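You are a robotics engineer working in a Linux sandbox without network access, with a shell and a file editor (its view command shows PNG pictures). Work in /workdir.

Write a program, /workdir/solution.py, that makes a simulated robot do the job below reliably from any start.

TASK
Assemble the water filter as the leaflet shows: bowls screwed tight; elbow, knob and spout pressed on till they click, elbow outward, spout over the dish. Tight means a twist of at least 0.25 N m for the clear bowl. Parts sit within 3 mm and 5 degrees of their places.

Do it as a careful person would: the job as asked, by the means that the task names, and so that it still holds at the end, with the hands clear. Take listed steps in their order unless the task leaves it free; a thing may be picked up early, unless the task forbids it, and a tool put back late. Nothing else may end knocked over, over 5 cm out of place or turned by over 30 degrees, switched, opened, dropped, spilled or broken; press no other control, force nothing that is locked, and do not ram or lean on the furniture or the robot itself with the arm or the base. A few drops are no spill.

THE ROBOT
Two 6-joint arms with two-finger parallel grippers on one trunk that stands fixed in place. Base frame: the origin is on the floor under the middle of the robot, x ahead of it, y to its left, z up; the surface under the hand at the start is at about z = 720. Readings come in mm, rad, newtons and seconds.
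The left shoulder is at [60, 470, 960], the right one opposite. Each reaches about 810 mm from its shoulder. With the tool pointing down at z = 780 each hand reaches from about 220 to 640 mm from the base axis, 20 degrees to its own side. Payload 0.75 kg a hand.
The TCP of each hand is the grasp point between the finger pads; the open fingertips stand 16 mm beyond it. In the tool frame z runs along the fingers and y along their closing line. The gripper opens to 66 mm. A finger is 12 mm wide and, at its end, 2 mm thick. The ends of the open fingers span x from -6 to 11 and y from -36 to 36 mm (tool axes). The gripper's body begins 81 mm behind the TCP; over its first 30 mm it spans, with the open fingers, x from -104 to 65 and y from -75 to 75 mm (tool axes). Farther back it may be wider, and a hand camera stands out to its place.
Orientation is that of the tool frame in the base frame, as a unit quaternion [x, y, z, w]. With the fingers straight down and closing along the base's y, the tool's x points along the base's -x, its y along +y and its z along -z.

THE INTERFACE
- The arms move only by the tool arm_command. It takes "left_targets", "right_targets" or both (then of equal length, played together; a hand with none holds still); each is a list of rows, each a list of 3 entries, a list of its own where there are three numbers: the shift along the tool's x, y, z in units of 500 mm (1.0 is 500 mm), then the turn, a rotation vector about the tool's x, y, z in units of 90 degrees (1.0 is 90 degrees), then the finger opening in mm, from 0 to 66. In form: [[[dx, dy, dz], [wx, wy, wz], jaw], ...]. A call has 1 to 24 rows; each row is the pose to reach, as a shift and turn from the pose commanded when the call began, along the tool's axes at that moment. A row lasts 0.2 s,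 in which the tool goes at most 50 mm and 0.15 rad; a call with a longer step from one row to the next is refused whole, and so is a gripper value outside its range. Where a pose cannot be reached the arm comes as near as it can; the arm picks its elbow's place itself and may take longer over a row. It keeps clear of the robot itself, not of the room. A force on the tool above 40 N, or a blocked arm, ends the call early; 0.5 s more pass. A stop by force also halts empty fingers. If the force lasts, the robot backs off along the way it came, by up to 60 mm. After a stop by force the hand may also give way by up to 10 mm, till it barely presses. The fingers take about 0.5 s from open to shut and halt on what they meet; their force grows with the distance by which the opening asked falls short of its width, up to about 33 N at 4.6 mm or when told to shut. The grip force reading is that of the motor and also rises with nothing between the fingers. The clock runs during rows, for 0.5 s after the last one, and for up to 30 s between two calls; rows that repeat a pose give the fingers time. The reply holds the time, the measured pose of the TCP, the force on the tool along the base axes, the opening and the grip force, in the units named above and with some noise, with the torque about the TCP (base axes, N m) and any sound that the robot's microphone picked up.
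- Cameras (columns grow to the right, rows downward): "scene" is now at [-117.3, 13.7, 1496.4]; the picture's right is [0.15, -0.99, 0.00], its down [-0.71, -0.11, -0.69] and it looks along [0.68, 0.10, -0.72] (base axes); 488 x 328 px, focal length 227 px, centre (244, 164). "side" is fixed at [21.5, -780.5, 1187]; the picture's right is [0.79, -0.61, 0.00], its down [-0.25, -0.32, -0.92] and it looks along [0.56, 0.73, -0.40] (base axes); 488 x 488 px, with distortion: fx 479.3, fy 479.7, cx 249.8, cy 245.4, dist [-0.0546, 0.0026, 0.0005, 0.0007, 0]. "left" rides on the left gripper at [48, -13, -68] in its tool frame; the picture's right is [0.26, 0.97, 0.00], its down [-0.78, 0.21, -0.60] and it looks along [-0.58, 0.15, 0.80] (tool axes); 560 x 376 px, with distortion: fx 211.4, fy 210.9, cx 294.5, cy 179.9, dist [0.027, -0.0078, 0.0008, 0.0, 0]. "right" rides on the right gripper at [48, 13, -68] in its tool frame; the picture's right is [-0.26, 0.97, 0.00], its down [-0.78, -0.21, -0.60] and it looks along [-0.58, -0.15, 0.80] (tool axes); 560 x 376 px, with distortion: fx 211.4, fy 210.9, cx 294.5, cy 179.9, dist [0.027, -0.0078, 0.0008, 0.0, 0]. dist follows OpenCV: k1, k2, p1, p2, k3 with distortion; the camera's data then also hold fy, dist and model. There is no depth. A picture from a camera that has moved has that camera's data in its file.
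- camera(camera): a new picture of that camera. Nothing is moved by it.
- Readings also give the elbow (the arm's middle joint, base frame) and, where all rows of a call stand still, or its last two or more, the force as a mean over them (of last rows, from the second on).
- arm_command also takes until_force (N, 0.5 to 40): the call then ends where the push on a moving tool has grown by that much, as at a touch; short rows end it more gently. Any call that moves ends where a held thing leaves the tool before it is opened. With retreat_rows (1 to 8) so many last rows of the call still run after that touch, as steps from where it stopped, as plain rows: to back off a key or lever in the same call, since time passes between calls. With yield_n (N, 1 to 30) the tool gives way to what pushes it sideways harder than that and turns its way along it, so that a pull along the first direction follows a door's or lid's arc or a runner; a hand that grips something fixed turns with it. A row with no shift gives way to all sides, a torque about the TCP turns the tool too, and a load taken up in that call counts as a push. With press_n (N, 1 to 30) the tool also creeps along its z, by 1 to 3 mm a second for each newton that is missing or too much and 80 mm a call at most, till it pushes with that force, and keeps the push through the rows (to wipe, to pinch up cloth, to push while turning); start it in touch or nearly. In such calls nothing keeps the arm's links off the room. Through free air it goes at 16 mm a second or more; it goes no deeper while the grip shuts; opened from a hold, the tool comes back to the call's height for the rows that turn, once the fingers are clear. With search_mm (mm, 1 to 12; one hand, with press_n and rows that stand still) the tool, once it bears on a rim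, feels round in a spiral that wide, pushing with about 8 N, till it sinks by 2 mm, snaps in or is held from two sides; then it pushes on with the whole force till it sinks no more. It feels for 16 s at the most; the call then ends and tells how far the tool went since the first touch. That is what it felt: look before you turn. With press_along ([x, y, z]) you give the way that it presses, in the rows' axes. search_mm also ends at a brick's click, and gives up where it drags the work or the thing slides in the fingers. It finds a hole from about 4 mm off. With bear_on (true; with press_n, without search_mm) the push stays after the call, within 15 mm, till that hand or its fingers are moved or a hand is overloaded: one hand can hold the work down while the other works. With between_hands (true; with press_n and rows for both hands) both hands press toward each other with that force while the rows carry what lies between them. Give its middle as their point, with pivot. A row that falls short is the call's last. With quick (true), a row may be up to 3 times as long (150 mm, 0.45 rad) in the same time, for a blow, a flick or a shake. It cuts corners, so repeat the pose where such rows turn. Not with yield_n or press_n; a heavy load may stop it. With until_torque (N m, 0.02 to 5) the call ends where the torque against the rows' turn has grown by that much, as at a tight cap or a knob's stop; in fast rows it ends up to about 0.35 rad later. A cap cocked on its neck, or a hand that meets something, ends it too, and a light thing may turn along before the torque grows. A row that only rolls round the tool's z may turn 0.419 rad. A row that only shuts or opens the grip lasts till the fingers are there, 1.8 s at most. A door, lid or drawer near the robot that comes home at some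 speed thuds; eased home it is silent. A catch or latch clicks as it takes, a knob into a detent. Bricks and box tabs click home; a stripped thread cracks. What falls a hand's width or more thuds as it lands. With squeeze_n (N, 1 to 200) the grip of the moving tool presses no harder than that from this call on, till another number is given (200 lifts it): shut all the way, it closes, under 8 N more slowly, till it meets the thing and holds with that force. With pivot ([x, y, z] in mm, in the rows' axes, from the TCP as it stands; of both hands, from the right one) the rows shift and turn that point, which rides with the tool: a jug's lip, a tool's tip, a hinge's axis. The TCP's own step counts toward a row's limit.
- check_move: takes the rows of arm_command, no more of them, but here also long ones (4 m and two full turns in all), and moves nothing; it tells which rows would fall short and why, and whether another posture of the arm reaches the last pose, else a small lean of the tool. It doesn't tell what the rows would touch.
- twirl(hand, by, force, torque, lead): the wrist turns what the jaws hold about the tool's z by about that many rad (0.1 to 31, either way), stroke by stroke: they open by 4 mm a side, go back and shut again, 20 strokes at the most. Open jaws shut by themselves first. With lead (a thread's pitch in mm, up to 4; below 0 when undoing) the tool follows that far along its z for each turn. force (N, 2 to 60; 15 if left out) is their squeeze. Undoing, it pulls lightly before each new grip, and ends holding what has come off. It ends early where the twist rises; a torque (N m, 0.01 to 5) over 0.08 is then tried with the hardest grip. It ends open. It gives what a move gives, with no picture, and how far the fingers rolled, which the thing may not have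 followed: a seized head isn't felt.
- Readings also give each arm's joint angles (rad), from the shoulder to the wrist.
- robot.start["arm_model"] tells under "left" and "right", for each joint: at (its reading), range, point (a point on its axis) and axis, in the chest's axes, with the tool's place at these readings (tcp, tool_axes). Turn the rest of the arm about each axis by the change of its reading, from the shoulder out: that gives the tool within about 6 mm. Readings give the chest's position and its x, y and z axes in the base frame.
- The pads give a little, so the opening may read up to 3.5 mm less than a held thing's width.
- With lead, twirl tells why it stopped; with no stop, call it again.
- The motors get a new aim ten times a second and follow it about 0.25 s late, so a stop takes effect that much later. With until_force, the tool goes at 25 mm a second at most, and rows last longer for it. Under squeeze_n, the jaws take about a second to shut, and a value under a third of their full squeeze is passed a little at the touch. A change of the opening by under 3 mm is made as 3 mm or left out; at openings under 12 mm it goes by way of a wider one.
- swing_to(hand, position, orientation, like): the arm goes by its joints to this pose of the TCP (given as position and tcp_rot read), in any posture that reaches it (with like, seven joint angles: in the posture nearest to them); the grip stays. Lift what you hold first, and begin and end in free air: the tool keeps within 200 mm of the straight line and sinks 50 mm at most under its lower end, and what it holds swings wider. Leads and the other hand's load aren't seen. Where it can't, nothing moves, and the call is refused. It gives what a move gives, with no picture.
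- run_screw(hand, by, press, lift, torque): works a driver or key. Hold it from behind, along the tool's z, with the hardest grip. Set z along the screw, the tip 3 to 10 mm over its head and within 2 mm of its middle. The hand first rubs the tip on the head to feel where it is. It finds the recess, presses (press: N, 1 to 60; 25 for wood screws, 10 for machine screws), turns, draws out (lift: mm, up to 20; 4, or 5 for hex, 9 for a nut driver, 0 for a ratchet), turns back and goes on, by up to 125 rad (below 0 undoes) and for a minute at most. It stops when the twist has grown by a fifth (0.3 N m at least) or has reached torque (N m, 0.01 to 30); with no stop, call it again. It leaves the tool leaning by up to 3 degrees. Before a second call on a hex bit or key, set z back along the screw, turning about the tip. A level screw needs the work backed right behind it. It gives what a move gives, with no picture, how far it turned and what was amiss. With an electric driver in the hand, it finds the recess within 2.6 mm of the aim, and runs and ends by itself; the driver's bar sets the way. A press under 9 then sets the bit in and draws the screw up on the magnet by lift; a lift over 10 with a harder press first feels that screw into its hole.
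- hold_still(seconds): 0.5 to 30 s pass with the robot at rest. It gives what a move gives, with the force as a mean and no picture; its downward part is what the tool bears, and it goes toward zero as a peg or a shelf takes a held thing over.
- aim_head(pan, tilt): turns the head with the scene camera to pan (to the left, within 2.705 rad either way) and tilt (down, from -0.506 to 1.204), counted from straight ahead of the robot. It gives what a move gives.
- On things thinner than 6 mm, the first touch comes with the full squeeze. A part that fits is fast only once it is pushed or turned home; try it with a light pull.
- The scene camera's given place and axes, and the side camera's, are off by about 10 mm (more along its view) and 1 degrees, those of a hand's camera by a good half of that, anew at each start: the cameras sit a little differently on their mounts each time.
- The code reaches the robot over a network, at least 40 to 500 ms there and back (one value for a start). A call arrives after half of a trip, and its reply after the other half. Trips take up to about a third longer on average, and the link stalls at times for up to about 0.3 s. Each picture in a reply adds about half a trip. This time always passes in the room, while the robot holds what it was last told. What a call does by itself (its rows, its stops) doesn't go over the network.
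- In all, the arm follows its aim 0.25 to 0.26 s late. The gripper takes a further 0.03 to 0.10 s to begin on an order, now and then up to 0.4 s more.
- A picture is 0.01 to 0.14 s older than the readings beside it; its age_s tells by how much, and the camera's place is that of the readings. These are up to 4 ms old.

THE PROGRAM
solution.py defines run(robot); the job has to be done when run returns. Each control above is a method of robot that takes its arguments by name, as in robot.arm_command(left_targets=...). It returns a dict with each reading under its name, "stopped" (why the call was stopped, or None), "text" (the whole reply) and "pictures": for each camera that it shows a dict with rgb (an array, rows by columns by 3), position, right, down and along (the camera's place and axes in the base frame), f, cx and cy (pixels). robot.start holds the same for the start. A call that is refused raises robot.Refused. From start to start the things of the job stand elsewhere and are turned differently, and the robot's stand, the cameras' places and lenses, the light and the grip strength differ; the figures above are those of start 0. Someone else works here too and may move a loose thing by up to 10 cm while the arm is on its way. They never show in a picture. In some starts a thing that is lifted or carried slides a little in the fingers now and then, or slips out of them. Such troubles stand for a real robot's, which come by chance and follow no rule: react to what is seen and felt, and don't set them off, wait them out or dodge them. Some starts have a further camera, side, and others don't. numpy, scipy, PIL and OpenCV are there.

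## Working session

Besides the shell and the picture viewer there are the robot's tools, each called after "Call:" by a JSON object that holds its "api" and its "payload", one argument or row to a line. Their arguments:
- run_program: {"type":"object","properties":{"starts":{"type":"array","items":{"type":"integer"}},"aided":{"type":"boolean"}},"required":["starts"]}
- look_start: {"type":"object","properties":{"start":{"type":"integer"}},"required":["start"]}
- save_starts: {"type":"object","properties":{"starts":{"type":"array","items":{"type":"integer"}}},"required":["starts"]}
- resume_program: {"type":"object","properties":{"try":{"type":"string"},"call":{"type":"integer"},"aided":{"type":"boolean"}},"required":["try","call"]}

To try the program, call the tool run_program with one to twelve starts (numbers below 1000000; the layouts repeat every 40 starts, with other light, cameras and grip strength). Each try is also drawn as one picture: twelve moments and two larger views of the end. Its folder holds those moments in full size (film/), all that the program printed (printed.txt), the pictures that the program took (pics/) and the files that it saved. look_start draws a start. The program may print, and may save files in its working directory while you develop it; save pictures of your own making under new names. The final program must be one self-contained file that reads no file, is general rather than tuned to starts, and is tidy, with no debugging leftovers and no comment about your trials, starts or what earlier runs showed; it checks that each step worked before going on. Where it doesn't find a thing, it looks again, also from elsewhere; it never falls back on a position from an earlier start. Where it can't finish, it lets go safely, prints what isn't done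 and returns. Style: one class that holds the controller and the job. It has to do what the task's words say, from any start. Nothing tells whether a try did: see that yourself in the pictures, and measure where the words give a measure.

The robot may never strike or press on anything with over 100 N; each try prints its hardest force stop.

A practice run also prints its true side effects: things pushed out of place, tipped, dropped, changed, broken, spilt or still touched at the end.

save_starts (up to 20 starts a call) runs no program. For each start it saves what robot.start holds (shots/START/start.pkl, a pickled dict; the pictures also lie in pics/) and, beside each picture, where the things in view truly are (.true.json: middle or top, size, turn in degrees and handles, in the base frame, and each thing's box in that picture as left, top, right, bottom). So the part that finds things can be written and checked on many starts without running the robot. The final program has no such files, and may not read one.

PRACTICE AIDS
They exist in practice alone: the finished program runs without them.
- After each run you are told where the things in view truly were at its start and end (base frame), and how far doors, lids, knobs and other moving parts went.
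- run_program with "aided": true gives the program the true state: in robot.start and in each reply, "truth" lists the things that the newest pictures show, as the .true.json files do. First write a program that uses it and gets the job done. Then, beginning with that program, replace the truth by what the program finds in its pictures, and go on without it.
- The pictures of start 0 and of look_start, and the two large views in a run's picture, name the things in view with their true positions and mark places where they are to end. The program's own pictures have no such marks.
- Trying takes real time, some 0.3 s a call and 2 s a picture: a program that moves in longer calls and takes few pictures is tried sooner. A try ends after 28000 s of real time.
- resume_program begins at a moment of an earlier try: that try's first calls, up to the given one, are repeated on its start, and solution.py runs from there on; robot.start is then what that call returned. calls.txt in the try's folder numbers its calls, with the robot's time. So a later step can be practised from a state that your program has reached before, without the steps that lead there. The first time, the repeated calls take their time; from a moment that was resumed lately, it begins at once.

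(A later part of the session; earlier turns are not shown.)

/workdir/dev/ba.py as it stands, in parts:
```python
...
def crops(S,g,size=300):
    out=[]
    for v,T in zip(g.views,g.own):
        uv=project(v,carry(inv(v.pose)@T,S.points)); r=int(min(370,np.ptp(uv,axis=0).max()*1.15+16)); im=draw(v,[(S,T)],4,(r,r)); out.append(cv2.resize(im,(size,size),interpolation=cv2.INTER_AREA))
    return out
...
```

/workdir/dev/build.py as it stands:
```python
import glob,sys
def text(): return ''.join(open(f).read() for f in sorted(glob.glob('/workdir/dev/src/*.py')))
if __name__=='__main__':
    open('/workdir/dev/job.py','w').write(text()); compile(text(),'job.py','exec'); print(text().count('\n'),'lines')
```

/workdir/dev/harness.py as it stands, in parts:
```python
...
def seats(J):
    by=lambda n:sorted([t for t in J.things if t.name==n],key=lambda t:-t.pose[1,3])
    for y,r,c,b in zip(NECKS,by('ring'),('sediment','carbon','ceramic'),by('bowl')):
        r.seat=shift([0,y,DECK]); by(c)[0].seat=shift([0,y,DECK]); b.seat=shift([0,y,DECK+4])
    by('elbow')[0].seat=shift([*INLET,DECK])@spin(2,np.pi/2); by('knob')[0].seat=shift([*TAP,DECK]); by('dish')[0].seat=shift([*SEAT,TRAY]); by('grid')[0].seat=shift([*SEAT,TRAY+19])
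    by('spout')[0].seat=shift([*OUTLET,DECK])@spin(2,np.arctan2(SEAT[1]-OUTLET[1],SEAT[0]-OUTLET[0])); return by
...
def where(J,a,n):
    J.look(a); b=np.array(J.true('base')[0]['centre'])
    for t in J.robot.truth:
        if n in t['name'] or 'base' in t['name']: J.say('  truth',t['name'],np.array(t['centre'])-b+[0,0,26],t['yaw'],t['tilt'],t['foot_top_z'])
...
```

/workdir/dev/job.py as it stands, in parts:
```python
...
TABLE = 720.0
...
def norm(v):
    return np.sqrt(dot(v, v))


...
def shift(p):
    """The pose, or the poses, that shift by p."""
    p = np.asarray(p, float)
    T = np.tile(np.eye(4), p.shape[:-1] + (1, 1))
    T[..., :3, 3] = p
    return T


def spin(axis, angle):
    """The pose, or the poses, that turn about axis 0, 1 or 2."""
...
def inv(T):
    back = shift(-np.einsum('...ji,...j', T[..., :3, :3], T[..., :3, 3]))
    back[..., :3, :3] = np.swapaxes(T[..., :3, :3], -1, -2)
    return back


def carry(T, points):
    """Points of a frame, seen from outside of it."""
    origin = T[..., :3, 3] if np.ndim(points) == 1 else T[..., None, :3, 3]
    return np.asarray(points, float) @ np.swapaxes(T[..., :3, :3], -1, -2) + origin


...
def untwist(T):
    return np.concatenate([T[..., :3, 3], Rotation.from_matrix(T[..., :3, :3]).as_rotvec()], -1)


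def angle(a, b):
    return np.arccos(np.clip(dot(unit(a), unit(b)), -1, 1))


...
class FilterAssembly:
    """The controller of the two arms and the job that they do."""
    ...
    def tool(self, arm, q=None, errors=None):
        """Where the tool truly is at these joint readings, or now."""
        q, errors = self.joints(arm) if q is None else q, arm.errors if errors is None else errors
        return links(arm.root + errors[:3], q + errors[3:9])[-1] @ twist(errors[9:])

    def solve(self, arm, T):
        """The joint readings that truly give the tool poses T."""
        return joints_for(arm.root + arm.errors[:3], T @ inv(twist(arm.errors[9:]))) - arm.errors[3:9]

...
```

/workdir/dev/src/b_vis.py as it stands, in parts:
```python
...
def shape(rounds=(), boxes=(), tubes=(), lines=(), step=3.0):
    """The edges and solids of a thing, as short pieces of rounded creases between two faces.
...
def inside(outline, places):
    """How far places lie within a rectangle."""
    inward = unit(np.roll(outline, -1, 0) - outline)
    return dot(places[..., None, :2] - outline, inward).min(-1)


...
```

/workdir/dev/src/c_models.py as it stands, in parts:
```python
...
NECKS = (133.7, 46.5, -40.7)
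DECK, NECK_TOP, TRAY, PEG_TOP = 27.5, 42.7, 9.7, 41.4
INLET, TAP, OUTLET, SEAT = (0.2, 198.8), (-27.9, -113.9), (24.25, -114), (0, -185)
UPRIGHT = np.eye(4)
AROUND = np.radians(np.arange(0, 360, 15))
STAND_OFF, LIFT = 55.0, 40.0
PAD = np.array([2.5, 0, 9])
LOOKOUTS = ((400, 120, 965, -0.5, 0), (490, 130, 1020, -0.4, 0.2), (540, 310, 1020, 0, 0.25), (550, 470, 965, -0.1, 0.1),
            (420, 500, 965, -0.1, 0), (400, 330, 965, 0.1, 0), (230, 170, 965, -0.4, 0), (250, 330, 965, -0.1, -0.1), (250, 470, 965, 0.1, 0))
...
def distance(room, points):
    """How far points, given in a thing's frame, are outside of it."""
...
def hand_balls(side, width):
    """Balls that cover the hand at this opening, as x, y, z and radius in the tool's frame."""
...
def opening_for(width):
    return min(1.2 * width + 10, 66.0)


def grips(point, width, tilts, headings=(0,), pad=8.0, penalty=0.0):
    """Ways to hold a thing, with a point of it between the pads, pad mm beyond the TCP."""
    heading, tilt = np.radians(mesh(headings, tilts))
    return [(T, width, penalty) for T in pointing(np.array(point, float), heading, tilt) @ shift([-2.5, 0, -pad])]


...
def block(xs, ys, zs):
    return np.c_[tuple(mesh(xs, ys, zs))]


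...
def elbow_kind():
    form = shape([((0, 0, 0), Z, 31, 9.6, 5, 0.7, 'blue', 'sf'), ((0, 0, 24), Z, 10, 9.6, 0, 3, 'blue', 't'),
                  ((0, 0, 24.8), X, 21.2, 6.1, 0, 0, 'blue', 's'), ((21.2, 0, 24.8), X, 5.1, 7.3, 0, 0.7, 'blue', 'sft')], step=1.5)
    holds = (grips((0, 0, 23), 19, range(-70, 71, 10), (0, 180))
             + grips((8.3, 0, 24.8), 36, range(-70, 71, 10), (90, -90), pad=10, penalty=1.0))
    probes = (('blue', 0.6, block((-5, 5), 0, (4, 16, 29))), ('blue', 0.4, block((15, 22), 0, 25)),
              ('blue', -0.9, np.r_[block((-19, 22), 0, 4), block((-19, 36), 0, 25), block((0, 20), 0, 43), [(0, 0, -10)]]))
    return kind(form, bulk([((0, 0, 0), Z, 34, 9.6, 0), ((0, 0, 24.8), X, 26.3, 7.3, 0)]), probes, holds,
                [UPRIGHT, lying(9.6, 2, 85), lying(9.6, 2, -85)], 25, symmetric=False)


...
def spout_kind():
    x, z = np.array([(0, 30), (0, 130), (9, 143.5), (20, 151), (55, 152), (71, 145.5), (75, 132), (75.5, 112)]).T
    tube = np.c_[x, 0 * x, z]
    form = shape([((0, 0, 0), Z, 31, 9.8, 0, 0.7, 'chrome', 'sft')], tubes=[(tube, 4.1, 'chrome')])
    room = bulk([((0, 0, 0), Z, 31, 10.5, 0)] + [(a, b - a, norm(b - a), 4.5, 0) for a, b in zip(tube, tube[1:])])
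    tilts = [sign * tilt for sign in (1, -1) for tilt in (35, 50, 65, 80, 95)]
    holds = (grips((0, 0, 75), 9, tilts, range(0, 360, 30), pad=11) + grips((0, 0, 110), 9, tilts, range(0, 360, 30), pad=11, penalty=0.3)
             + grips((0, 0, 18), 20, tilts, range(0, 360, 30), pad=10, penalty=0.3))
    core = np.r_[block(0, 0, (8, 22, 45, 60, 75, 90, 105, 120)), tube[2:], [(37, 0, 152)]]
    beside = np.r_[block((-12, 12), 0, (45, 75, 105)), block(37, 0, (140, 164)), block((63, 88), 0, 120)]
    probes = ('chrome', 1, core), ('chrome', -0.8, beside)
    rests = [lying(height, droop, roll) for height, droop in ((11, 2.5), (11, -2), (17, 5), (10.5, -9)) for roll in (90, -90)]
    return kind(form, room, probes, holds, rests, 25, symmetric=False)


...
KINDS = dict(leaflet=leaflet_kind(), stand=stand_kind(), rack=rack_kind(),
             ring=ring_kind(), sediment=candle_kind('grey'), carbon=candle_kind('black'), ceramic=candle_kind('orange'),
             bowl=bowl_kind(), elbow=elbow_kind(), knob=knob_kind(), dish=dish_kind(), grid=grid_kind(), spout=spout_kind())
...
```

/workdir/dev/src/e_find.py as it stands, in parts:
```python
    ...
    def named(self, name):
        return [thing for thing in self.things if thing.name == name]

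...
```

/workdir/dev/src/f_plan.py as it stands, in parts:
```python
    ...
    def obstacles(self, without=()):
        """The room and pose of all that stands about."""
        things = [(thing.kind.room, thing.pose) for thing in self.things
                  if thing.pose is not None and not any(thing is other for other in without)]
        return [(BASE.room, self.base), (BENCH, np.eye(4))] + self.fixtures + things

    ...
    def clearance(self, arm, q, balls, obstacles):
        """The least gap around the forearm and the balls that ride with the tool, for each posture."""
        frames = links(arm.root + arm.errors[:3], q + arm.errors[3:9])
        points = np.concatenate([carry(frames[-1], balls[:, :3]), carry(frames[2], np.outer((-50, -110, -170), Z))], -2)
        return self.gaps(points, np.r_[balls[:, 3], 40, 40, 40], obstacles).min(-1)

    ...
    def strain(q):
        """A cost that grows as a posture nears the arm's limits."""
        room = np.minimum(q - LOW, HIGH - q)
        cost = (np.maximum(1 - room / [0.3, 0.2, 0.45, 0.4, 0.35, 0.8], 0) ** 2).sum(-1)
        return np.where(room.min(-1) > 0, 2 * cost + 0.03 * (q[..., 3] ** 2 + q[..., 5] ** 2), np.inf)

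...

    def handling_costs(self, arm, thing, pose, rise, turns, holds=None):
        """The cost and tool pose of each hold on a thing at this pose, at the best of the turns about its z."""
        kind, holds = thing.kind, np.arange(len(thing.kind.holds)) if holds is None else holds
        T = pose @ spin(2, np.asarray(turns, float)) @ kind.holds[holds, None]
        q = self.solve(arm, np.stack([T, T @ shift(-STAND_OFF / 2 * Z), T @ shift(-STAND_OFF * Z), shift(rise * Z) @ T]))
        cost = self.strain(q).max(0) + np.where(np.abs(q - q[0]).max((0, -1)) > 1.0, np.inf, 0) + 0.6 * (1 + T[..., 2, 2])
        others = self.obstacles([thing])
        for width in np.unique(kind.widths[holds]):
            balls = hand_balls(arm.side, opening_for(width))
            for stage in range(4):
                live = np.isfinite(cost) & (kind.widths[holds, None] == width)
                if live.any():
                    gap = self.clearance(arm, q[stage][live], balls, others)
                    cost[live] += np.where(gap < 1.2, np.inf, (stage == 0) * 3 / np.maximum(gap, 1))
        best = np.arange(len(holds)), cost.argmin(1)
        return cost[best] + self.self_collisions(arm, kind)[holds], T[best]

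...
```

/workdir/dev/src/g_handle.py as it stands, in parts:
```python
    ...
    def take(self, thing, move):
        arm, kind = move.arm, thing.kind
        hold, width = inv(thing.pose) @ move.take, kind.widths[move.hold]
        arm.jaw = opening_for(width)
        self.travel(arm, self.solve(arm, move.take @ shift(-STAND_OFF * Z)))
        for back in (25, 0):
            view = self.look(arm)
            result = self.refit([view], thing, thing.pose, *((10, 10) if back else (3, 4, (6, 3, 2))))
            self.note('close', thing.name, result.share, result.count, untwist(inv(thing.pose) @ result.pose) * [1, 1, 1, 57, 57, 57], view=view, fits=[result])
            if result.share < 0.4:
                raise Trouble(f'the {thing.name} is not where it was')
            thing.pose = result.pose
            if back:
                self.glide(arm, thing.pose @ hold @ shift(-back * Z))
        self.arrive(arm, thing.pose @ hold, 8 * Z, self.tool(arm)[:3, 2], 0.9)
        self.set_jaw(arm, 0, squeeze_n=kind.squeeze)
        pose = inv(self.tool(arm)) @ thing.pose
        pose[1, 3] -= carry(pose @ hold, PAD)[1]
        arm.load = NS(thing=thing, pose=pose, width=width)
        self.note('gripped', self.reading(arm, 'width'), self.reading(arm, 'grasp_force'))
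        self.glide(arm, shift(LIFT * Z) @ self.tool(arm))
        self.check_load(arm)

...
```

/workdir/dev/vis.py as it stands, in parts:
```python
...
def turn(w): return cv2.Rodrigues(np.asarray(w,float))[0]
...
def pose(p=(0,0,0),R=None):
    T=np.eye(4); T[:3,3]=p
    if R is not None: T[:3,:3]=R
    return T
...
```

```bash
cd /workdir
python3 - <<'E'
s=open('dev/src/f_plan.py').read()
i=s.index('    def handling_costs')
s=s[:i]+'''    def handling_costs(self, arm, thing, poses, rise):
        """For each pose of a thing and each hold on it, a cost and the tool's pose. A round thing is held from its best side."""
        kind = thing.kind
        T = poses[:, None, None] @ spin(2, AROUND if kind.symmetric else [0.0]) @ kind.holds[:, None]
        q = self.solve(arm, np.stack([T, T @ shift(-STAND_OFF / 2 * Z), T @ shift(-STAND_OFF * Z), shift(rise * Z) @ T]))
        cost = self.strain(q).max(0) + np.where(np.abs(q - q[0]).max((0, -1)) > 1.0, np.inf, 0) + 0.6 * (1 + T[..., 2, 2])
        cost += (self.self_collisions(arm, kind) + kind.penalties / 2)[:, None]
        others = self.obstacles([thing])
        for width in np.unique(kind.widths):
            balls = hand_balls(arm.side, opening_for(width))
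            for stage in range(4):
                live = np.argwhere(np.isfinite(cost) & (kind.widths[:, None] == width))
                for batch in (tuple(live[first:first + 2000].T) for first in range(0, len(live), 2000)):
                    gap = self.clearance(arm, q[stage][batch], balls, others)
                    cost[batch] += np.where(gap < 1.2, np.inf, (stage == 0) * 3 / np.maximum(gap, 1))
        return cost.min(2), np.take_along_axis(T, cost.argmin(2)[..., None, None, None], 2)[:, :, 0]

    @staticmethod
    def self_collisions(arm, kind):
        """Infinite for the holds in which the open hand would touch the thing itself."""
        balls = np.array([hand_balls(arm.side, opening_for(width)) for width in kind.widths])
        gaps = [distance(kind.room, carry(kind.holds @ shift(-back * Z), balls[..., :3])) - balls[..., 3] for back in (0, 15, 30)]
        return np.where(np.min(gaps, (0, 2)) < 2, np.inf, 0)

    def stopovers(self, thing):
        """Poses in which a thing can be set down to be taken anew, at roomy places that both hands reach well."""
        kind, others = thing.kind, self.obstacles([thing])
        places = block(np.arange(200, 700, 12.0), np.arange(-500, 500, 12.0), TABLE + 3)
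        room = np.min([distance(bulk, carry(inv(pose), places)) for bulk, pose in others] + [inside(self.table, places) - 12], 0)
        cost = np.max([norm(places - arm.root) for arm in self.arms], 0) / 100 - np.minimum(room, 70) / 30
        cost[room < np.abs(kind.room.balls[:, 1]).max() + 18] = np.inf
        yaws, poses = spin(2, [0.0] if kind.symmetric else AROUND[::2]), []
        while np.isfinite(cost.min()) and len(poses) < 8:
            place = places[cost.argmin()]
            cost[norm(places - place) < 80] = np.inf
            poses.append(shift([*place[:2], TABLE]) @ yaws)
        poses = np.concatenate(poses)
        if thing.name == 'spout':
            poses = np.concatenate([poses[::2] @ shift(-carry(rest, kind.middle) * [1, 1, 0]) @ rest for rest in kind.rests[:2]])
        points = carry(poses, kind.room.balls[:, :3])
        free = (self.gaps(points + 15 * Z, 10, [(bulk, shift(15 * Z) @ pose) for bulk, pose in others]) > 0) & (inside(self.table, points) > 20)
        poses = poses[free.all(1)]
        return np.r_[poses, self.base @ thing.seat @ yaws[1:]] if thing.name == 'spout' else poses

    def plan(self, thing):
        """The next move of a thing toward its seat: the arm, the hold, and where it is taken and put."""
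        kind = thing.kind

        def options(poses, rise):
            return map(np.stack, zip(*(self.handling_costs(arm, thing, poses, rise) for arm in self.arms)))

        poses = np.array([thing.pose, shift(kind.drop * Z) @ self.base @ thing.seat])
        costs, tools = (np.concatenate(part, 1) for part in zip(options(poses[:1], LIFT), options(poses[1:], kind.rise)))
        for arm, cost in zip(self.arms, costs):
            _, y, z = carry(inv(arm.mount) @ inv(kind.holds), np.zeros(3)).T
            cost[1] += 4 * np.clip((np.abs(y) / np.maximum(z, 1) - 0.45) / 0.3, 0, 1)
        if costs.sum(1).min() > REGRASP + 1.5 and thing.name != 'ring':
            poses = np.r_[poses, self.stopovers(thing)]
            costs, tools = (np.concatenate(part, 1) for part in zip((costs, tools), options(poses[2:], LIFT)))
        legs = np.array([(costs[:, i, None] + costs).min((0, 2)) for i in range(len(poses))]) + REGRASP
        total, before = dijkstra(np.where(np.isfinite(legs), legs, 0), indices=1, return_predecessors=True)
        if not np.isfinite(total[0]):
            return NS(cost=np.inf)
        to = before[0]
        side, hold = np.unravel_index((costs[:, 0] + costs[:, to]).argmin(), costs[:, 0].shape)
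        return NS(cost=total[0] - REGRASP, arm=self.arms[side], hold=hold, take=tools[side, 0, hold], put=tools[side, to, hold],
                  stopover=None if to == 1 else poses[to], legs=[round(legs[0, to] - REGRASP, 1), before[to]])
'''
s=s.replace("for bulk, pose in others]","for other, pose in others]").replace("distance(bulk,","distance(other,").replace("[(bulk, shift","[(other, shift")
open('dev/src/f_plan.py','w').write(s)
s=open('dev/src/c_models.py').read()
s=s.replace("STAND_OFF, LIFT = 55.0, 40.0\n","STAND_OFF, LIFT = 55.0, 40.0\nREGRASP = 2.5  # The cost of setting a thing down on its way.\n")
open('dev/src/c_models.py','w').write(s)
E
python3 dev/build.py
cat > tmp/p1.py <<'E'
import sys; sys.path.insert(0,'/workdir/dev')
from harness import *
from multiprocessing import Pool
RUNS=[49,50,58,61,71,40,43,59,55,44,78,69]
def load(s):
    import glob
    J=job.FilterAssembly.__new__(job.FilterAssembly); J.__dict__.update(pickle.load(open(glob.glob(f'/workdir/runs/024_start{s}/state*.pkl')[0],'rb')))
    T,J.table=pickle.load(open(f'/workdir/tmp/found{s}.pkl','rb')); J.things=[NS(name=n,kind=KINDS[n],pose=p,seat=None,done=False) for n,p in T]; J.fixtures=[]; seats(J); return J
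def one(s):
    J=load(s); out=f'{s}'; t0=time.time()
    for th in named(J,'ring')+[J.named(n)[0] for n in('sediment','carbon','ceramic')]+named(J,'bowl')+[J.named(n)[0] for n in('elbow','knob','dish','grid','spout')]:
        out+=f' {th.name[:3]}:'
        for k in range(4):
            m=J.plan(th)
            if not np.isfinite(m.cost): out+='NONE'; break
            tl=lambda T:int(round(np.degrees(angle(T[:3,2],-Z))))
            out+=f"{m.arm.name[0].upper()}{m.legs[0]}({tl(m.take)},{tl(m.put)})"
            if m.stopover is None: break
            th.pose=m.stopover
        th.pose=J.base@th.seat; th.done=True
    return out+f' {time.time()-t0:.0f}s'
if __name__=='__main__':
    for o in Pool(2).imap(one,[int(a) for a in sys.argv[1:]] or RUNS): print(o)
E
python3 tmp/p1.py
```

```text
1274 lines
49 rin:L2.6(0,0) rin:L4.3(40,40) rin:R3.1(1,0) sed:L0.2(10,10) car:L0.6(30,30) cer:L1.4(60,60) bow:L1.4(27,70) bow:L2.4(23,70) bow:NONE elb:NONE kno:R1.4(0,0) dis:R1.4(2,0) gri:R1.3(1,0) spo:R2.3(54,50) 2s
50 rin:L2.4(1,0) rin:L2.8(1,0) rin:R3.3(0,0) sed:L0.2(1,0) car:L0.4(21,20) cer:L0.9(50,50) bow:L1.1(32,60) bow:L1.7(27,70) bow:NONE elb:NONE kno:R1.5(1,0) dis:R1.3(1,0) gri:R1.3(8,10) spo:R0.9(34,35) 2s
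58 rin:R3.6(10,10) rin:R2.7(1,0) rin:R2.6(0,0) sed:L0.5(29,30) car:L1.5(50,50) cer:R0.2(10,10) bow:L1.7(19,80) bow:L2.1(35,60) bow:NONE elb:NONE kno:NONE dis:R1.2(2,0) gri:R1.5(11,10) spo:R2.0(34,65)R1.2(50,50) 3s
61 rin:L2.4(1,0) rin:L2.4(0,0) rin:L3.2(10,10) sed:L0.2(0,0) car:L0.3(0,0) cer:L0.8(20,20) bow:L1.0(22,70) bow:L1.2(26,70) bow:L1.3(36,60) elb:NONE kno:R3.9(30,30) dis:R2.6(29,30) gri:R1.5(1,0) spo:NONE 2s
71 rin:L4.0(30,30) rin:L2.3(1,0) rin:R2.3(1,0) sed:L0.2(0,0) car:L0.3(10,10) cer:L0.6(30,30) bow:L1.2(22,70) bow:L2.2(3,90)L0.4(10,10) bow:L1.0(22,70) elb:R3.5(43,40)R0.6(10,10)L1.3(30,30) kno:R1.6(0,0) dis:R1.8(18,20) gri:R1.9(2,0) spo:R3.7(10,2)R2.9(42,50)R0.8(50,50) 4s
40 rin:L2.9(0,0) rin:L3.0(31,30) rin:R3.1(40,40) sed:L0.5(21,20) car:L0.5(30,30) cer:L0.8(49,50) bow:L1.0(22,70) bow:L2.3(27,70) bow:L4.3(35,75)L1.1(50,50) elb:NONE kno:R1.4(0,0) dis:R1.1(1,0) gri:R1.5(1,0) spo:NONE 2s
43 rin:L2.1(0,0) rin:R2.6(0,0) rin:R2.2(0,0) sed:L0.2(0,0) car:L0.6(30,30) cer:L0.8(50,50) bow:L1.7(19,80) bow:L1.5(22,70) bow:L1.8(26,70) elb:NONE kno:NONE dis:R1.1(1,0) gri:R1.4(1,0) spo:NONE 2s
59 rin:L2.9(0,0) rin:L2.7(1,0) rin:L2.8(0,0) sed:L0.3(19,20) car:L0.2(1,0) cer:L0.3(10,10) bow:L5.3(54,45) bow:L0.3(1,0) bow:NONE elb:NONE kno:NONE dis:R1.8(10,10) gri:R1.1(1,0) spo:R1.8(9,2)R2.9(42,50)R0.8(50,50) 4s
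55 rin:L2.6(0,0) rin:R2.4(1,0) rin:R2.4(0,0) sed:L0.3(10,10) car:L0.4(10,10) cer:L0.9(50,50) bow:L3.6(20,80) bow:L1.1(32,60) bow:NONE elb:NONE kno:R4.2(50,50) dis:R1.3(1,0) gri:R1.6(9,10) spo:NONE 2s
44 rin:R3.5(10,10) rin:R2.6(1,0) rin:R2.1(1,0) sed:L0.5(30,30) car:L1.5(60,60) cer:R1.0(40,40) bow:L1.3(27,70) bow:L4.1(30,90)R0.7(30,30) bow:NONE elb:NONE kno:R1.9(0,0) dis:R1.3(3,0) gri:R1.3(1,0) spo:NONE 2s
78 rin:L2.5(0,0) rin:R3.2(0,0) rin:R2.8(0,0) sed:L0.2(11,10) car:L0.7(40,40) cer:L0.2(0,0)R0.8(50,50) bow:L1.4(22,70) bow:L0.8(40,40) bow:L0.8(43,50)R0.8(40,40) elb:NONE kno:R1.6(0,0) dis:R1.1(1,0) gri:R1.6(20,20) spo:R2.7(29,65)R0.5(35,35) 3s
69 rin:L3.2(1,0) rin:R3.5(10,10) rin:R2.5(1,0) sed:L0.2(10,10) car:L0.5(20,20) cer:L2.3(40,40) bow:L1.5(22,70) bow:L1.5(27,70) bow:L1.3(61,60) elb:NONE kno:R1.6(0,0) dis:R3.6(39,40) gri:R1.4(2,0) spo:R3.1(31,65)R1.3(35,35) 2s
```

```bash
cd /workdir; cat > tmp/p2.py <<'E'
from p1 import *
def two(s):
    J=load(s); out=''
    for th in named(J,'ring')+[J.named(n)[0] for n in('sediment','carbon','ceramic')]+named(J,'bowl')+[J.named(n)[0] for n in('elbow','knob','dish','grid','spout')]:
        m=J.plan(th)
        if not np.isfinite(m.cost):
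            k=th.kind; S=J.stopovers(th); out+=f'{s} {th.name} at {carry(th.pose,k.middle).round()} rel {carry(inv(J.base)@th.pose,k.middle).round()} sites {len(S)}'
            for a in J.arms:
                c=[J.handling_costs(a,th,P,r)[0] for P,r in((th.pose[None],40),((J.base@th.seat)[None],k.rise),(S,40))]
                out+=f' | {a.name[0]} '+' '.join(f'{np.isfinite(x).any(0).sum()}:{x.min():.1f}' for x in c)
            out+='\n'
        th.pose=J.base@th.seat; th.done=True
    return out
if __name__=='__main__':
    for o in Pool(2).imap(two,[int(a) for a in sys.argv[1:]] or RUNS): print(o,end='')
E
cd tmp; python3 p2.py
```

```text
49 bowl at [579.  -8. 748.] rel [107.  45.  28.] sites 8 | l 0:inf 12:1.0 25:0.1 | r 0:inf 29:0.3 22:0.2
49 elbow at [ 493. -458.  728.] rel [  23. -405.    8.] sites 96 | l 0:inf 16:0.3 44:0.2 | r 0:inf 0:inf 9:2.6
50 bowl at [535. -23. 749.] rel [100.  22.  29.] sites 8 | l 0:inf 16:0.8 26:0.1 | r 0:inf 28:0.3 26:0.1
50 elbow at [ 611. -369.  730.] rel [ 175. -324.   10.] sites 96 | l 0:inf 15:0.3 44:0.2 | r 0:inf 0:inf 44:0.2
58 bowl at [664. 125. 747.] rel [187. 272.  27.] sites 8 | l 1:4.9 0:inf 25:0.1 | r 0:inf 29:0.2 20:0.2
58 elbow at [ 612. -480.  731.] rel [ 136. -332.   11.] sites 96 | l 0:inf 16:0.3 44:0.2 | r 0:inf 0:inf 27:0.4
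58 knob at [567. -24. 728.] rel [ 90. 124.   8.] sites 8 | l 0:inf 0:inf 10:0.6 | r 0:inf 13:0.6 7:1.1
61 elbow at [ 582. -114.  729.] rel [ 108. -166.    9.] sites 96 | l 0:inf 15:0.3 44:0.2 | r 0:inf 0:inf 44:0.2
61 spout at [ 318. -276.  724.] rel [-156. -328.    4.] sites 39 | l 0:inf 9:0.6 45:0.6 | r 0:inf 14:0.6 158:0.3
40 elbow at [ 447. -437.  727.] rel [ -71. -439.    7.] sites 96 | l 0:inf 16:0.3 44:0.2 | r 0:inf 0:inf 44:0.2
40 spout at [ 664. -283.  733.] rel [ 145. -284.   13.] sites 39 | l 0:inf 0:inf 24:0.9 | r 0:inf 14:0.6 158:0.3
43 elbow at [ 331. -297.  727.] rel [ -91. -246.    7.] sites 96 | l 0:inf 15:0.3 44:0.2 | r 0:inf 0:inf 44:0.2
43 knob at [510. -28. 728.] rel [86. 25.  8.] sites 8 | l 0:inf 0:inf 10:0.6 | r 0:inf 12:0.6 10:0.6
43 spout at [ 529. -428.  736.] rel [ 109. -375.   16.] sites 28 | l 0:inf 2:1.6 40:0.9 | r 0:inf 32:0.4 157:0.3
59 bowl at [276. 277. 747.] rel [-99. 223.  27.] sites 8 | l 7:0.3 23:0.2 26:0.1 | r 0:inf 27:0.3 25:0.1
59 elbow at [ 245. -279.  725.] rel [-133. -333.    5.] sites 96 | l 0:inf 13:0.3 34:0.3 | r 0:inf 0:inf 44:0.2
59 knob at [ 395. -235.  727.] rel [  17. -289.    7.] sites 8 | l 0:inf 7:1.0 6:1.0 | r 0:inf 12:0.7 10:0.7
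55 bowl at [672. 227. 747.] rel [243. 278.  27.] sites 6 | l 0:inf 16:0.8 26:0.1 | r 0:inf 27:0.3 11:1.4
55 elbow at [ 407. -308.  727.] rel [ -18. -259.    7.] sites 96 | l 0:inf 15:0.3 44:0.2 | r 0:inf 0:inf 0:inf
55 spout at [ 511. -422.  731.] rel [  86. -373.   11.] sites 46 | l 0:inf 2:1.7 36:0.9 | r 0:inf 20:0.4 157:0.3
44 bowl at [566. 141. 749.] rel [ 99. 282.  29.] sites 8 | l 5:0.5 0:inf 26:0.1 | r 0:inf 30:0.2 21:0.2
44 elbow at [ 670. -525.  729.] rel [ 194. -385.    9.] sites 96 | l 0:inf 16:0.3 44:0.2 | r 0:inf 0:inf 31:0.3
44 spout at [ 473. -583.  730.] rel [  -3. -441.   10.] sites 53 | l 0:inf 0:inf 24:0.9 | r 5:0.5 23:0.4 141:0.2
78 elbow at [ 291. -353.  729.] rel [ -87. -204.    9.] sites 93 | l 0:inf 14:0.3 44:0.2 | r 0:inf 2:1.9 44:0.2
69 elbow at [ 577. -219.  728.] rel [ 106. -179.    8.] sites 96 | l 0:inf 16:0.3 44:0.2 | r 0:inf 0:inf 44:0.2
```

```bash
cd /workdir; python3 - <<'E'
s=open('dev/src/f_plan.py').read()
s=s.replace("def handling_costs(self, arm, thing, poses, rise):","def handling_costs(self, arm, thing, poses, rise, others):").replace("        others = self.obstacles([thing])\n        for width","        for width")
i=s.index('    def stopovers')
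s=s[:i]+'''    def stopovers(self, thing, others):
        """Poses in which a thing can be set down to be taken anew, at roomy places that both hands reach well."""
        kind = thing.kind
        places = block(np.arange(200, 700, 12.0), np.arange(-500, 500, 12.0), TABLE + 3)
        room = np.min([distance(other, carry(inv(pose), places)) for other, pose in others] + [inside(self.table, places) - 12], 0)
        cost = np.max([norm(places - arm.root) for arm in self.arms], 0) / 100 - np.minimum(room, 70) / 30
        cost[room < np.abs(kind.room.balls[:, 1]).max() + 16] = np.inf
        sites, poses = [], [np.zeros((0, 4, 4))]
        while np.isfinite(cost.min()) and len(sites) < 10:
            sites.append(places[cost.argmin()] - 3 * Z)
            cost[norm(places - sites[-1]) < 60 + 4 * len(sites)] = np.inf
        for rest in kind.rests[:2] if sites else ():
            upright = rest[2, 2] > 0.9
            yaws = spin(2, [0.0] if upright and kind.symmetric else AROUND[::3])
            poses += [shift(site) @ yaws @ shift(-carry(rest, kind.middle) * [1, 1, 0]) @ rest for site in sites[::1 if upright else 2]]
        poses = np.concatenate(poses)
        points = carry(poses, kind.room.balls[:, :3])
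        free = (self.gaps(points + 20 * Z, 16, [(other, shift(20 * Z) @ pose) for other, pose in others]) > 0) & (inside(self.table, points) > 20)
        return np.r_[poses[free.all(1)], self.base @ thing.seat @ spin(2, AROUND[2::2] if thing.name == 'spout' else AROUND[:0])]

    def plan(self, thing, later=None, early=False):
        """The next move of a thing toward its seat: the arm, the hold, and where it is taken and put.

        later holds the obstacles as they will be at the thing's turn. An early move is made before they are there.
        """
        kind, now = thing.kind, self.obstacles([thing])
        later, balls = later or now, kind.room.balls

        def options(poses, rise, others):
            return [np.stack(part) for part in zip(*(self.handling_costs(arm, thing, poses, rise, others) for arm in self.arms))]

        sunk = max(TABLE - (carry(thing.pose, balls[:, :3])[:, 2] - balls[:, 3]).min(), 0)
        poses = np.array([shift(sunk * Z) @ thing.pose, shift(kind.drop * Z) @ self.base @ thing.seat])
        take, take_at = options(poses[:1], LIFT, now if early else later)
        put, put_at = options(poses[1:], kind.rise, later)
        for arm, cost in zip(self.arms, put):
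            _, y, z = carry(inv(arm.mount) @ inv(kind.holds), np.zeros(3)).T
            cost += 4 * np.clip((np.abs(y) / np.maximum(z, 1) - 0.45) / 0.3, 0, 1)
        costs = first = np.concatenate([take, put + (np.inf if early else 0)], 1)
        if (early or (take + put).min() > REGRASP + 1.5) and thing.name != 'ring':
            poses = np.r_[poses, self.stopovers(thing, now + later if early else later)]
            via, via_at = options(poses[2:], LIFT, later)
            costs = np.concatenate([take + np.inf, put, via], 1)
            via, via_at = options(poses[2:], LIFT, now) if early else (via, via_at)
            first, put_at = np.concatenate([first, via], 1), np.concatenate([put_at, via_at], 1)
        legs = np.array([(take + first).min((0, 2))] + [(costs[:, i, None] + costs).min((0, 2)) for i in range(1, len(poses))]) + REGRASP
        total, before = dijkstra(np.where(np.isfinite(legs), legs, 0).T, indices=1, return_predecessors=True)
        if not np.isfinite(total[0]):
            return NS(cost=np.inf)
        to = before[0]
        side, hold = np.unravel_index((take[:, 0] + first[:, to]).argmin(), take[:, 0].shape)
        return NS(cost=total[0] - REGRASP, arm=self.arms[side], hold=hold, grip=inv(poses[0]) @ take_at[side, 0, hold],
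                  put=put_at[side, to - 1, hold], stopover=None if to == 1 else poses[to], leg=legs[0, to] - REGRASP)

    def obstacles_at_turn(self, thing):
        """The obstacles once all that goes on before this thing is in its seat."""
        before = self.order[:[other is thing for other in self.order].index(True)]
        return self.obstacles(before + [thing]) + [(other.kind.room, self.base @ other.seat) for other in before]
'''
open('dev/src/f_plan.py','w').write(s)
s=open('dev/src/c_models.py').read()
s=s.replace("""    holds = (grips((0, 0, 23), 19, range(-70, 71, 10), (0, 180))
             + grips((8.3, 0, 24.8), 36, range(-70, 71, 10), (90, -90), pad=10, penalty=1.0))""","""    holds = (grips((0, 0, 23), 19, range(-70, 71, 10), (0, 180))
             + grips((8.3, 0, 24.8), 36, range(-70, 71, 10), (90, -90), pad=12, penalty=1.0)
             + grips((0, 0, 12), 19, (-90, -75, -60, -45, 45, 60, 75, 90), (90, -90), pad=12, penalty=1.0))""")
open('dev/src/c_models.py','w').write(s)
s=open('dev/src/g_handle.py').read()
s=s.replace("hold, width = inv(thing.pose) @ move.take, kind.widths[move.hold]","hold, width = move.grip, kind.widths[move.hold]").replace("self.solve(arm, move.take @ shift","self.solve(arm, thing.pose @ hold @ shift")
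s+='''        self.order = []
        for names in (['ring'], ['sediment', 'carbon', 'ceramic'], ['bowl']):
            things = [thing for name in names for thing in sorted(self.named(name), key=lambda thing: -thing.pose[1, 3])]
            for thing, y in zip(things, NECKS):
                thing.seat = shift([0, y, DECK + 4 * (thing.name == 'bowl')])
            self.order += things
        for name, seat in SEATS.items():
            self.order += self.named(name)
            self.order[-1].seat = seat
'''
open('dev/src/g_handle.py','w').write(s)
s=open('dev/src/c_models.py').read()
s=s.replace("UPRIGHT = np.eye(4)\n","""SEATS = dict(elbow=shift([*INLET, DECK]) @ spin(2, np.pi / 2), knob=shift([*TAP, DECK]), dish=shift([*SEAT, TRAY]),
             grid=shift([*SEAT, TRAY + 19]), spout=shift([*OUTLET, DECK]) @ spin(2, np.arctan2(*np.subtract(SEAT, OUTLET)[::-1])))
UPRIGHT = np.eye(4)
""")
open('dev/src/c_models.py','w').write(s)
E
python3 dev/build.py
cat > tmp/p1.py <<'E'
import sys; sys.path.insert(0,'/workdir/dev')
from harness import *
from multiprocessing import Pool
RUNS=[49,50,58,61,71,40,43,59,55,44,78,69]
def load(s):
    import glob
    J=job.FilterAssembly.__new__(job.FilterAssembly); J.__dict__.update(pickle.load(open(glob.glob(f'/workdir/runs/024_start{s}/state*.pkl')[0],'rb')))
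    T,J.table=pickle.load(open(f'/workdir/tmp/found{s}.pkl','rb')); J.things=[NS(name=n,kind=KINDS[n],pose=p,seat=None,done=False) for n,p in T]; J.fixtures=[]; seats(J)
    J.order=named(J,'ring')+[J.named(n)[0] for n in('sediment','carbon','ceramic')]+named(J,'bowl')+[J.named(n)[0] for n in('elbow','knob','dish','grid','spout')]
    return J
tl=lambda T:int(round(np.degrees(angle(T[:3,2],-Z))))
def leg(th,m): return f"{m.arm.name[0].upper()}{m.leg:.1f}({tl(th.pose@m.grip)},{tl(m.put)})"
def one(s):
    J=load(s); out=f'{s}'; t0=time.time()
    for th in J.order[3:]:
        L=J.obstacles_at_turn(th); c=J.plan(th,L).cost
        if c>7:
            m=J.plan(th,L,True)
            if m.cost<c-1: out+=f' early {th.name[:3]} {c:.1f}>{m.cost:.1f} {leg(th,m)}'; th.pose=m.stopover
    for th in J.order:
        o=f' {th.name[:3]}:'
        for k in range(4):
            m=J.plan(th)
            if not np.isfinite(m.cost): o+='NONE'; break
            o+=leg(th,m)
            if m.stopover is None: break
            th.pose=m.stopover
        if k or m.cost>3.5: out+=o
        th.pose=J.base@th.seat; th.done=True
    return out+f' {time.time()-t0:.0f}s'
if __name__=='__main__':
    for o in Pool(2).imap(one,[int(a) for a in sys.argv[1:]] or RUNS): print(o)
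E
python3 tmp/p1.py
```

```text
1300 lines
49 rin:L4.3(40,40) bow:NONE elb:NONE 5s
50 early bow inf>6.9 L3.2(32,20) elb:NONE 5s
58 rin:R3.6(10,10) bow:L4.1(35,17)R1.0(22,70) elb:NONE kno:NONE spo:R2.0(45,65)R0.8(35,35) 7s
61 elb:NONE spo:R1.6(40,50)R0.6(35,35)R1.2(50,50) 6s
71 rin:L4.0(30,30) bow:L0.5(7,8)L1.2(22,70) elb:R3.2(43,40)R0.9(30,30)L1.3(30,30) spo:R2.7(17,12)R2.4(42,50)R0.8(50,50) 8s
40 bow:L1.9(30,2)L1.3(22,70) elb:NONE spo:NONE 5s
43 early kno inf>5.6 R1.9(20,20) elb:NONE spo:NONE 6s
59 bow:L5.3(54,45) bow:L0.5(8,8)L1.3(44,50) elb:R4.5(38,50)L0.8(30,30) spo:NONE 8s
55 bow:L3.6(20,80) bow:L3.6(32,13)L1.2(32,60) elb:NONE spo:NONE 6s
44 bow:L1.7(30,2)L1.6(32,60) bow:L0.9(19,13)R3.2(52,40) elb:NONE spo:NONE 7s
78 cer:L0.2(0,0)R0.8(50,50) bow:L0.5(3,2)R1.0(22,70) elb:R4.7(33,60)L0.8(30,30) spo:R2.7(29,65)R0.5(35,35) 7s
69 rin:R3.5(10,10) elb:NONE spo:R1.7(43,50)R0.9(35,35) 4s
```

```bash
cd /workdir; python3 - <<'E'
s=open('dev/src/c_models.py').read()
s=s.replace("""    holds = (grips((0, 0, 23), 19, range(-70, 71, 10), (0, 180))
             + grips((8.3, 0, 24.8), 36, range(-70, 71, 10), (90, -90), pad=12, penalty=1.0)
             + grips((0, 0, 12), 19, (-90, -75, -60, -45, 45, 60, 75, 90), (90, -90), pad=12, penalty=1.0))""","""    holds = grips((0, 0, 23), 19, range(-70, 71, 10), (0, 180))
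    for pad in (11, 13):
        holds += grips((8.3, 0, 24.8), 36, range(-90, 91, 15), (83, 90, 97, -83, -90, -97), pad, pad / 3 - 2.5)""")
s=s.replace("""    holds = (grips((0, 0, 75), 9, tilts, range(0, 360, 30), pad=11) + grips((0, 0, 110), 9, tilts, range(0, 360, 30), pad=11, penalty=0.3)
             + grips((0, 0, 18), 20, tilts, range(0, 360, 30), pad=10, penalty=0.3))""","""    holds = [hold for height, width, pad, penalty in ((50, 9, 11.5, 0), (80, 9, 11.5, 0), (80, 9, 13, 1), (112, 9, 12.5, 1), (18, 20, 10.5, 0.5))
             for hold in grips((0, 0, height), width, tilts, range(0, 360, 30), pad, penalty)]""")
open('dev/src/c_models.py','w').write(s)
E
python3 dev/build.py; python3 tmp/p1.py
cat > tmp/p2.py <<'E'
from p1 import *
def two(s,name):
    J=load(s)
    for th in J.order:
        if th.name==name:
            k=th.kind
            for L in (J.obstacles([th]),J.obstacles_at_turn(th)):
              S=J.stopovers(th,L); out=f'{s} {th.name} at {carry(th.pose,k.middle).round()} rel {carry(inv(J.base)@th.pose,k.middle).round()} ax {th.pose[:3,2]} sites {len(S)}'
              for a in J.arms:
                c=[J.handling_costs(a,th,P,r,L)[0] for P,r in((th.pose[None],40),((J.base@th.seat)[None],k.rise),(S,40))]
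                out+=f' | {a.name[0]} '+' '.join(f'{np.isfinite(x).any(0).sum()}:{x.min():.1f}' for x in c)
              print(out)
    print('leaflet',untwist(J.named('leaflet')[0].pose))
for w in sys.argv[1:]: two(int(w[:2]),w[2:])
E
cd tmp; python3 p2.py 49bowl 58knob
```

```text
1300 lines
49 rin:L4.3(40,40) bow:NONE elb:NONE 7s
50 early bow inf>6.9 L3.2(32,20) elb:NONE 7s
58 rin:R3.6(10,10) bow:L4.1(35,17)R1.0(22,70) elb:NONE kno:NONE spo:R1.4(45,65)R1.6(35,35) 9s
61 elb:NONE spo:R1.4(25,65)R1.7(35,35) 7s
71 early spo 10.7>8.8 R4.6(17,80) rin:L4.0(30,30) bow:L0.5(7,8)L1.2(22,70) elb:R3.1(38,45)R0.9(30,30)L1.3(30,30) 10s
40 bow:L1.9(30,2)L1.3(22,70) elb:R6.6(32,60)L5.3(45,45) spo:R4.2(23,80)R1.7(35,35) 8s
43 early kno inf>5.6 R1.9(20,20) elb:R8.2(47,45)L0.8(30,30) spo:R4.0(28,65)R0.7(50,50) 10s
59 bow:L5.3(54,45) bow:L0.5(8,8)L1.3(44,50) elb:R4.6(43,45)L0.8(30,30) spo:NONE 11s
55 early elb inf>13.7 R4.5(29,60) bow:L3.6(20,80) bow:L3.6(32,13)L1.2(32,60) elb:R2.2(30,30)L0.6(10,10) spo:NONE 9s
44 early spo inf>10.3 R6.8(30,95) bow:L1.7(30,2)L1.6(32,60) bow:L0.9(19,13)R3.5(52,40) elb:NONE kno:R3.2(40,40)R3.4(50,50) 9s
78 cer:L0.2(0,0)R0.8(50,50) bow:L0.5(3,2)R1.0(22,70) elb:R5.1(33,60)L0.8(30,30) spo:R5.4(44,50) 10s
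69 rin:R3.5(10,10) elb:NONE spo:R1.4(23,65)R1.7(35,35) 7s
49 bowl at [336. 375. 746.] rel [-138.  427.   26.] ax [-0.22 -0.97 -0.05] sites 24 | l 22:0.2 29:0.1 36:0.1 | r 0:inf 17:0.4 36:0.1
49 bowl at [336. 375. 746.] rel [-138.  427.   26.] ax [-0.22 -0.97 -0.05] sites 24 | l 24:0.2 30:0.2 36:0.1 | r 0:inf 14:0.6 36:0.1
49 bowl at [459. 323. 748.] rel [-15. 376.  28.] ax [ 0.66 -0.75 -0.04] sites 28 | l 16:0.2 24:0.2 36:0.1 | r 0:inf 25:0.2 36:0.1
49 bowl at [459. 323. 748.] rel [-15. 376.  28.] ax [ 0.66 -0.75 -0.04] sites 28 | l 18:0.2 24:0.3 36:0.1 | r 0:inf 25:0.3 32:0.2
49 bowl at [579.  -8. 748.] rel [107.  45.  28.] ax [-0.27  0.96 -0.05] sites 21 | l 0:inf 16:0.5 36:0.1 | r 0:inf 29:0.1 26:0.1
49 bowl at [579.  -8. 748.] rel [107.  45.  28.] ax [-0.27  0.96 -0.05] sites 35 | l 0:inf 12:1.0 36:0.1 | r 0:inf 29:0.3 32:0.2
leaflet [678.48   8.96 721.37  -0.05   0.47   0.2 ]
58 knob at [567. -24. 728.] rel [ 90. 124.   8.] ax [-0. -0.  1.] sites 10 | l 0:inf 0:inf 10:0.6 | r 0:inf 13:0.6 6:1.0
58 knob at [567. -24. 728.] rel [ 90. 124.   8.] ax [-0. -0.  1.] sites 10 | l 0:inf 0:inf 10:0.6 | r 0:inf 13:0.6 10:0.7
leaflet [ 664.41 -229.73  723.57   -0.04    0.51    0.13]
```

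```bash
cd /workdir; cat > tmp/p3.py <<'E'
from p1 import *
def why(J,th,pose,L,rise=40):
    k=th.kind; names={id(K.room):n for n,K in KINDS.items()}; names[id(BASE.room)]='base'; names[id(BENCH)]='bench'
    b=k.room.balls; pose=shift(max(TABLE-(carry(pose,b[:,:3])[:,2]-b[:,3]).min(),0)*Z)@pose
    for a in J.arms:
        T=(pose@spin(2,AROUND if k.symmetric else [0.0])@k.holds[:,None]); H=np.repeat(np.arange(len(k.holds)),T.shape[1]); T=T.reshape(-1,4,4)
        q=J.solve(a,np.stack([T,T@shift(-27*Z),T@shift(-55*Z),shift(rise*Z)@T])); st=J.strain(q).max(0); ok=np.isfinite(st+J.self_collisions(a,k)[H]); R=[]
        for i in np.flatnonzero(ok&(T[:,2,2]<0)):
            B=hand_balls(a.side,opening_for(k.widths[H[i]])); g=J.clearance(a,q[:,i],B,L); R.append((g.min(),i,g.argmin()))
        print(' ',a.name,'reach',np.isfinite(st).sum(),'self',ok.sum())
        for g,i,sg in sorted(R)[::-1][:3]:
            B=hand_balls(a.side,opening_for(k.widths[H[i]])); P=carry(J.tool(a,q[sg,i]),B[:,:3]); G=[(J.gaps(P+0,B[:,3],[o]),names.get(id(o[0]))) for o in L]; t=J.gaps(P,B[:,3],[])
            gg,n=min([(t-1e-3,'table')]+G,key=lambda x:x[0].min()); print('    gap',round(g,1),'stage',sg,n,B[gg.argmin()],'tilt',tl(T[i]),'strain',round(st[i],1),'hold',H[i])
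if __name__=='__main__':
  for w in sys.argv[1:]:
    J=load(int(w[:2]))
    for th in J.named(w[2:].rstrip('012'))[int(w[-1]) if w[-1].isdigit() else 0:][:1]:
        print(w,carry(th.pose,th.kind.middle).round(),th.pose[2,:3]); why(J,th,th.pose,J.obstacles([th]))
E
cd tmp; python3 p3.py 58knob 49elbow 50elbow 61elbow 69elbow 44elbow 58elbow 59spout 55spout
```

```text
58knob [567. -24. 728.] [0. 0. 1.]
  left reach 11 self 11
    gap -5.0 stage 0 base [ 16.25 -38.45 -17.     0.99] tilt 40 strain 2.3 hold 11
    gap -7.7 stage 0 base [-14.88  38.45 -17.     0.99] tilt 40 strain 3.1 hold 3
    gap -14.0 stage 0 table [ -96.    0. -111.   28.] tilt 50 strain 2.9 hold 2
  right reach 41 self 41
    gap 1.5 stage 0 base [-14.88 -38.45 -17.     0.99] tilt 30 strain 2.1 hold 4
    gap -0.8 stage 0 base [ 16.25  38.45 -17.     0.99] tilt 30 strain 1.0 hold 10
    gap -0.8 stage 0 base [ 16.25  38.45 -17.     0.99] tilt 30 strain 0.9 hold 10
49elbow [ 493. -458.  728.] [-0.09 -1.    0.01]
  left reach 0 self 0
  right reach 54 self 54
    gap -5.1 stage 1 stand [-14.88  43.25 -17.     0.99] tilt 45 strain 0.5 hold 163
    gap -6.1 stage 1 stand [-14.88  43.25 -17.     0.99] tilt 45 strain 0.5 hold 85
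    gap -6.3 stage 1 stand [-10.92  38.47  -6.     0.66] tilt 46 strain 1.6 hold 150
50elbow [ 611. -369.  730.] [-0.09 -1.   -0.03]
  left reach 0 self 0
  right reach 10 self 10
    gap 5.0 stage 0 table [-3.  28.9 16.   0. ] tilt 3 strain 0.5 hold 120
    gap 3.8 stage 0 table [ -3.  -28.9  16.    0. ] tilt 5 strain 0.1 hold 133
    gap 3.0 stage 0 table [-3.  28.9 16.   0. ] tilt 3 strain 0.5 hold 42
61elbow [ 582. -114.  729.] [-0.06 -1.   -0.01]
  left reach 0 self 0
  right reach 0 self 0
69elbow [ 577. -219.  728.] [-0.08 -1.   -0.03]
  left reach 0 self 0
  right reach 14 self 14
    gap 4.7 stage 0 table [  8.  -28.9  16.    0. ] tilt 3 strain 1.5 hold 173
    gap 4.6 stage 0 table [-3.  28.9 16.   0. ] tilt 3 strain 1.7 hold 120
    gap 3.4 stage 0 table [ -3.  -28.9  16.    0. ] tilt 5 strain 0.2 hold 133
44elbow [ 670. -525.  729.] [-0.09 -1.    0.  ]
  left reach 0 self 0
  right reach 0 self 0
58elbow [ 612. -480.  731.] [-0.1  -0.99 -0.05]
  left reach 0 self 0
  right reach 8 self 8
    gap 1.7 stage 0 stand [  8.  -28.9  16.    0. ] tilt 3 strain 0.2 hold 120
    gap 1.6 stage 0 stand [  8.  -28.9  16.    0. ] tilt 6 strain 0.0 hold 133
    gap 1.6 stage 0 stand [  8.  -28.9  16.    0. ] tilt 3 strain 0.2 hold 42
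59spout [ 489. -357.  733.] [-0.12  0.99  0.  ]
  left reach 0 self 0
  right reach 216 self 170
    gap 6.1 stage 0 table [ -3.  -19.3  16.    0. ] tilt 9 strain 0.0 hold 519
    gap 3.7 stage 0 stand [-3.  10.4 16.   0. ] tilt 24 strain 0.3 hold 104
    gap 3.1 stage 0 stand [  8.  -10.4  16.    0. ] tilt 24 strain 0.0 hold 49
55spout [ 511. -422.  731.] [ 0.02  0.99 -0.1 ]
  left reach 0 self 0
  right reach 194 self 168
    gap 1.2 stage 0 stand [ -3.  -12.7  16.    0. ] tilt 1 strain 0.1 hold 94
    gap -1.1 stage 0 stand [  9.5  -17.6   10.     0.18] tilt 16 strain 0.1 hold 518
    gap -1.3 stage 0 stand [ 44.  10. -75.  25.] tilt 1 strain 0.0 hold 39
```

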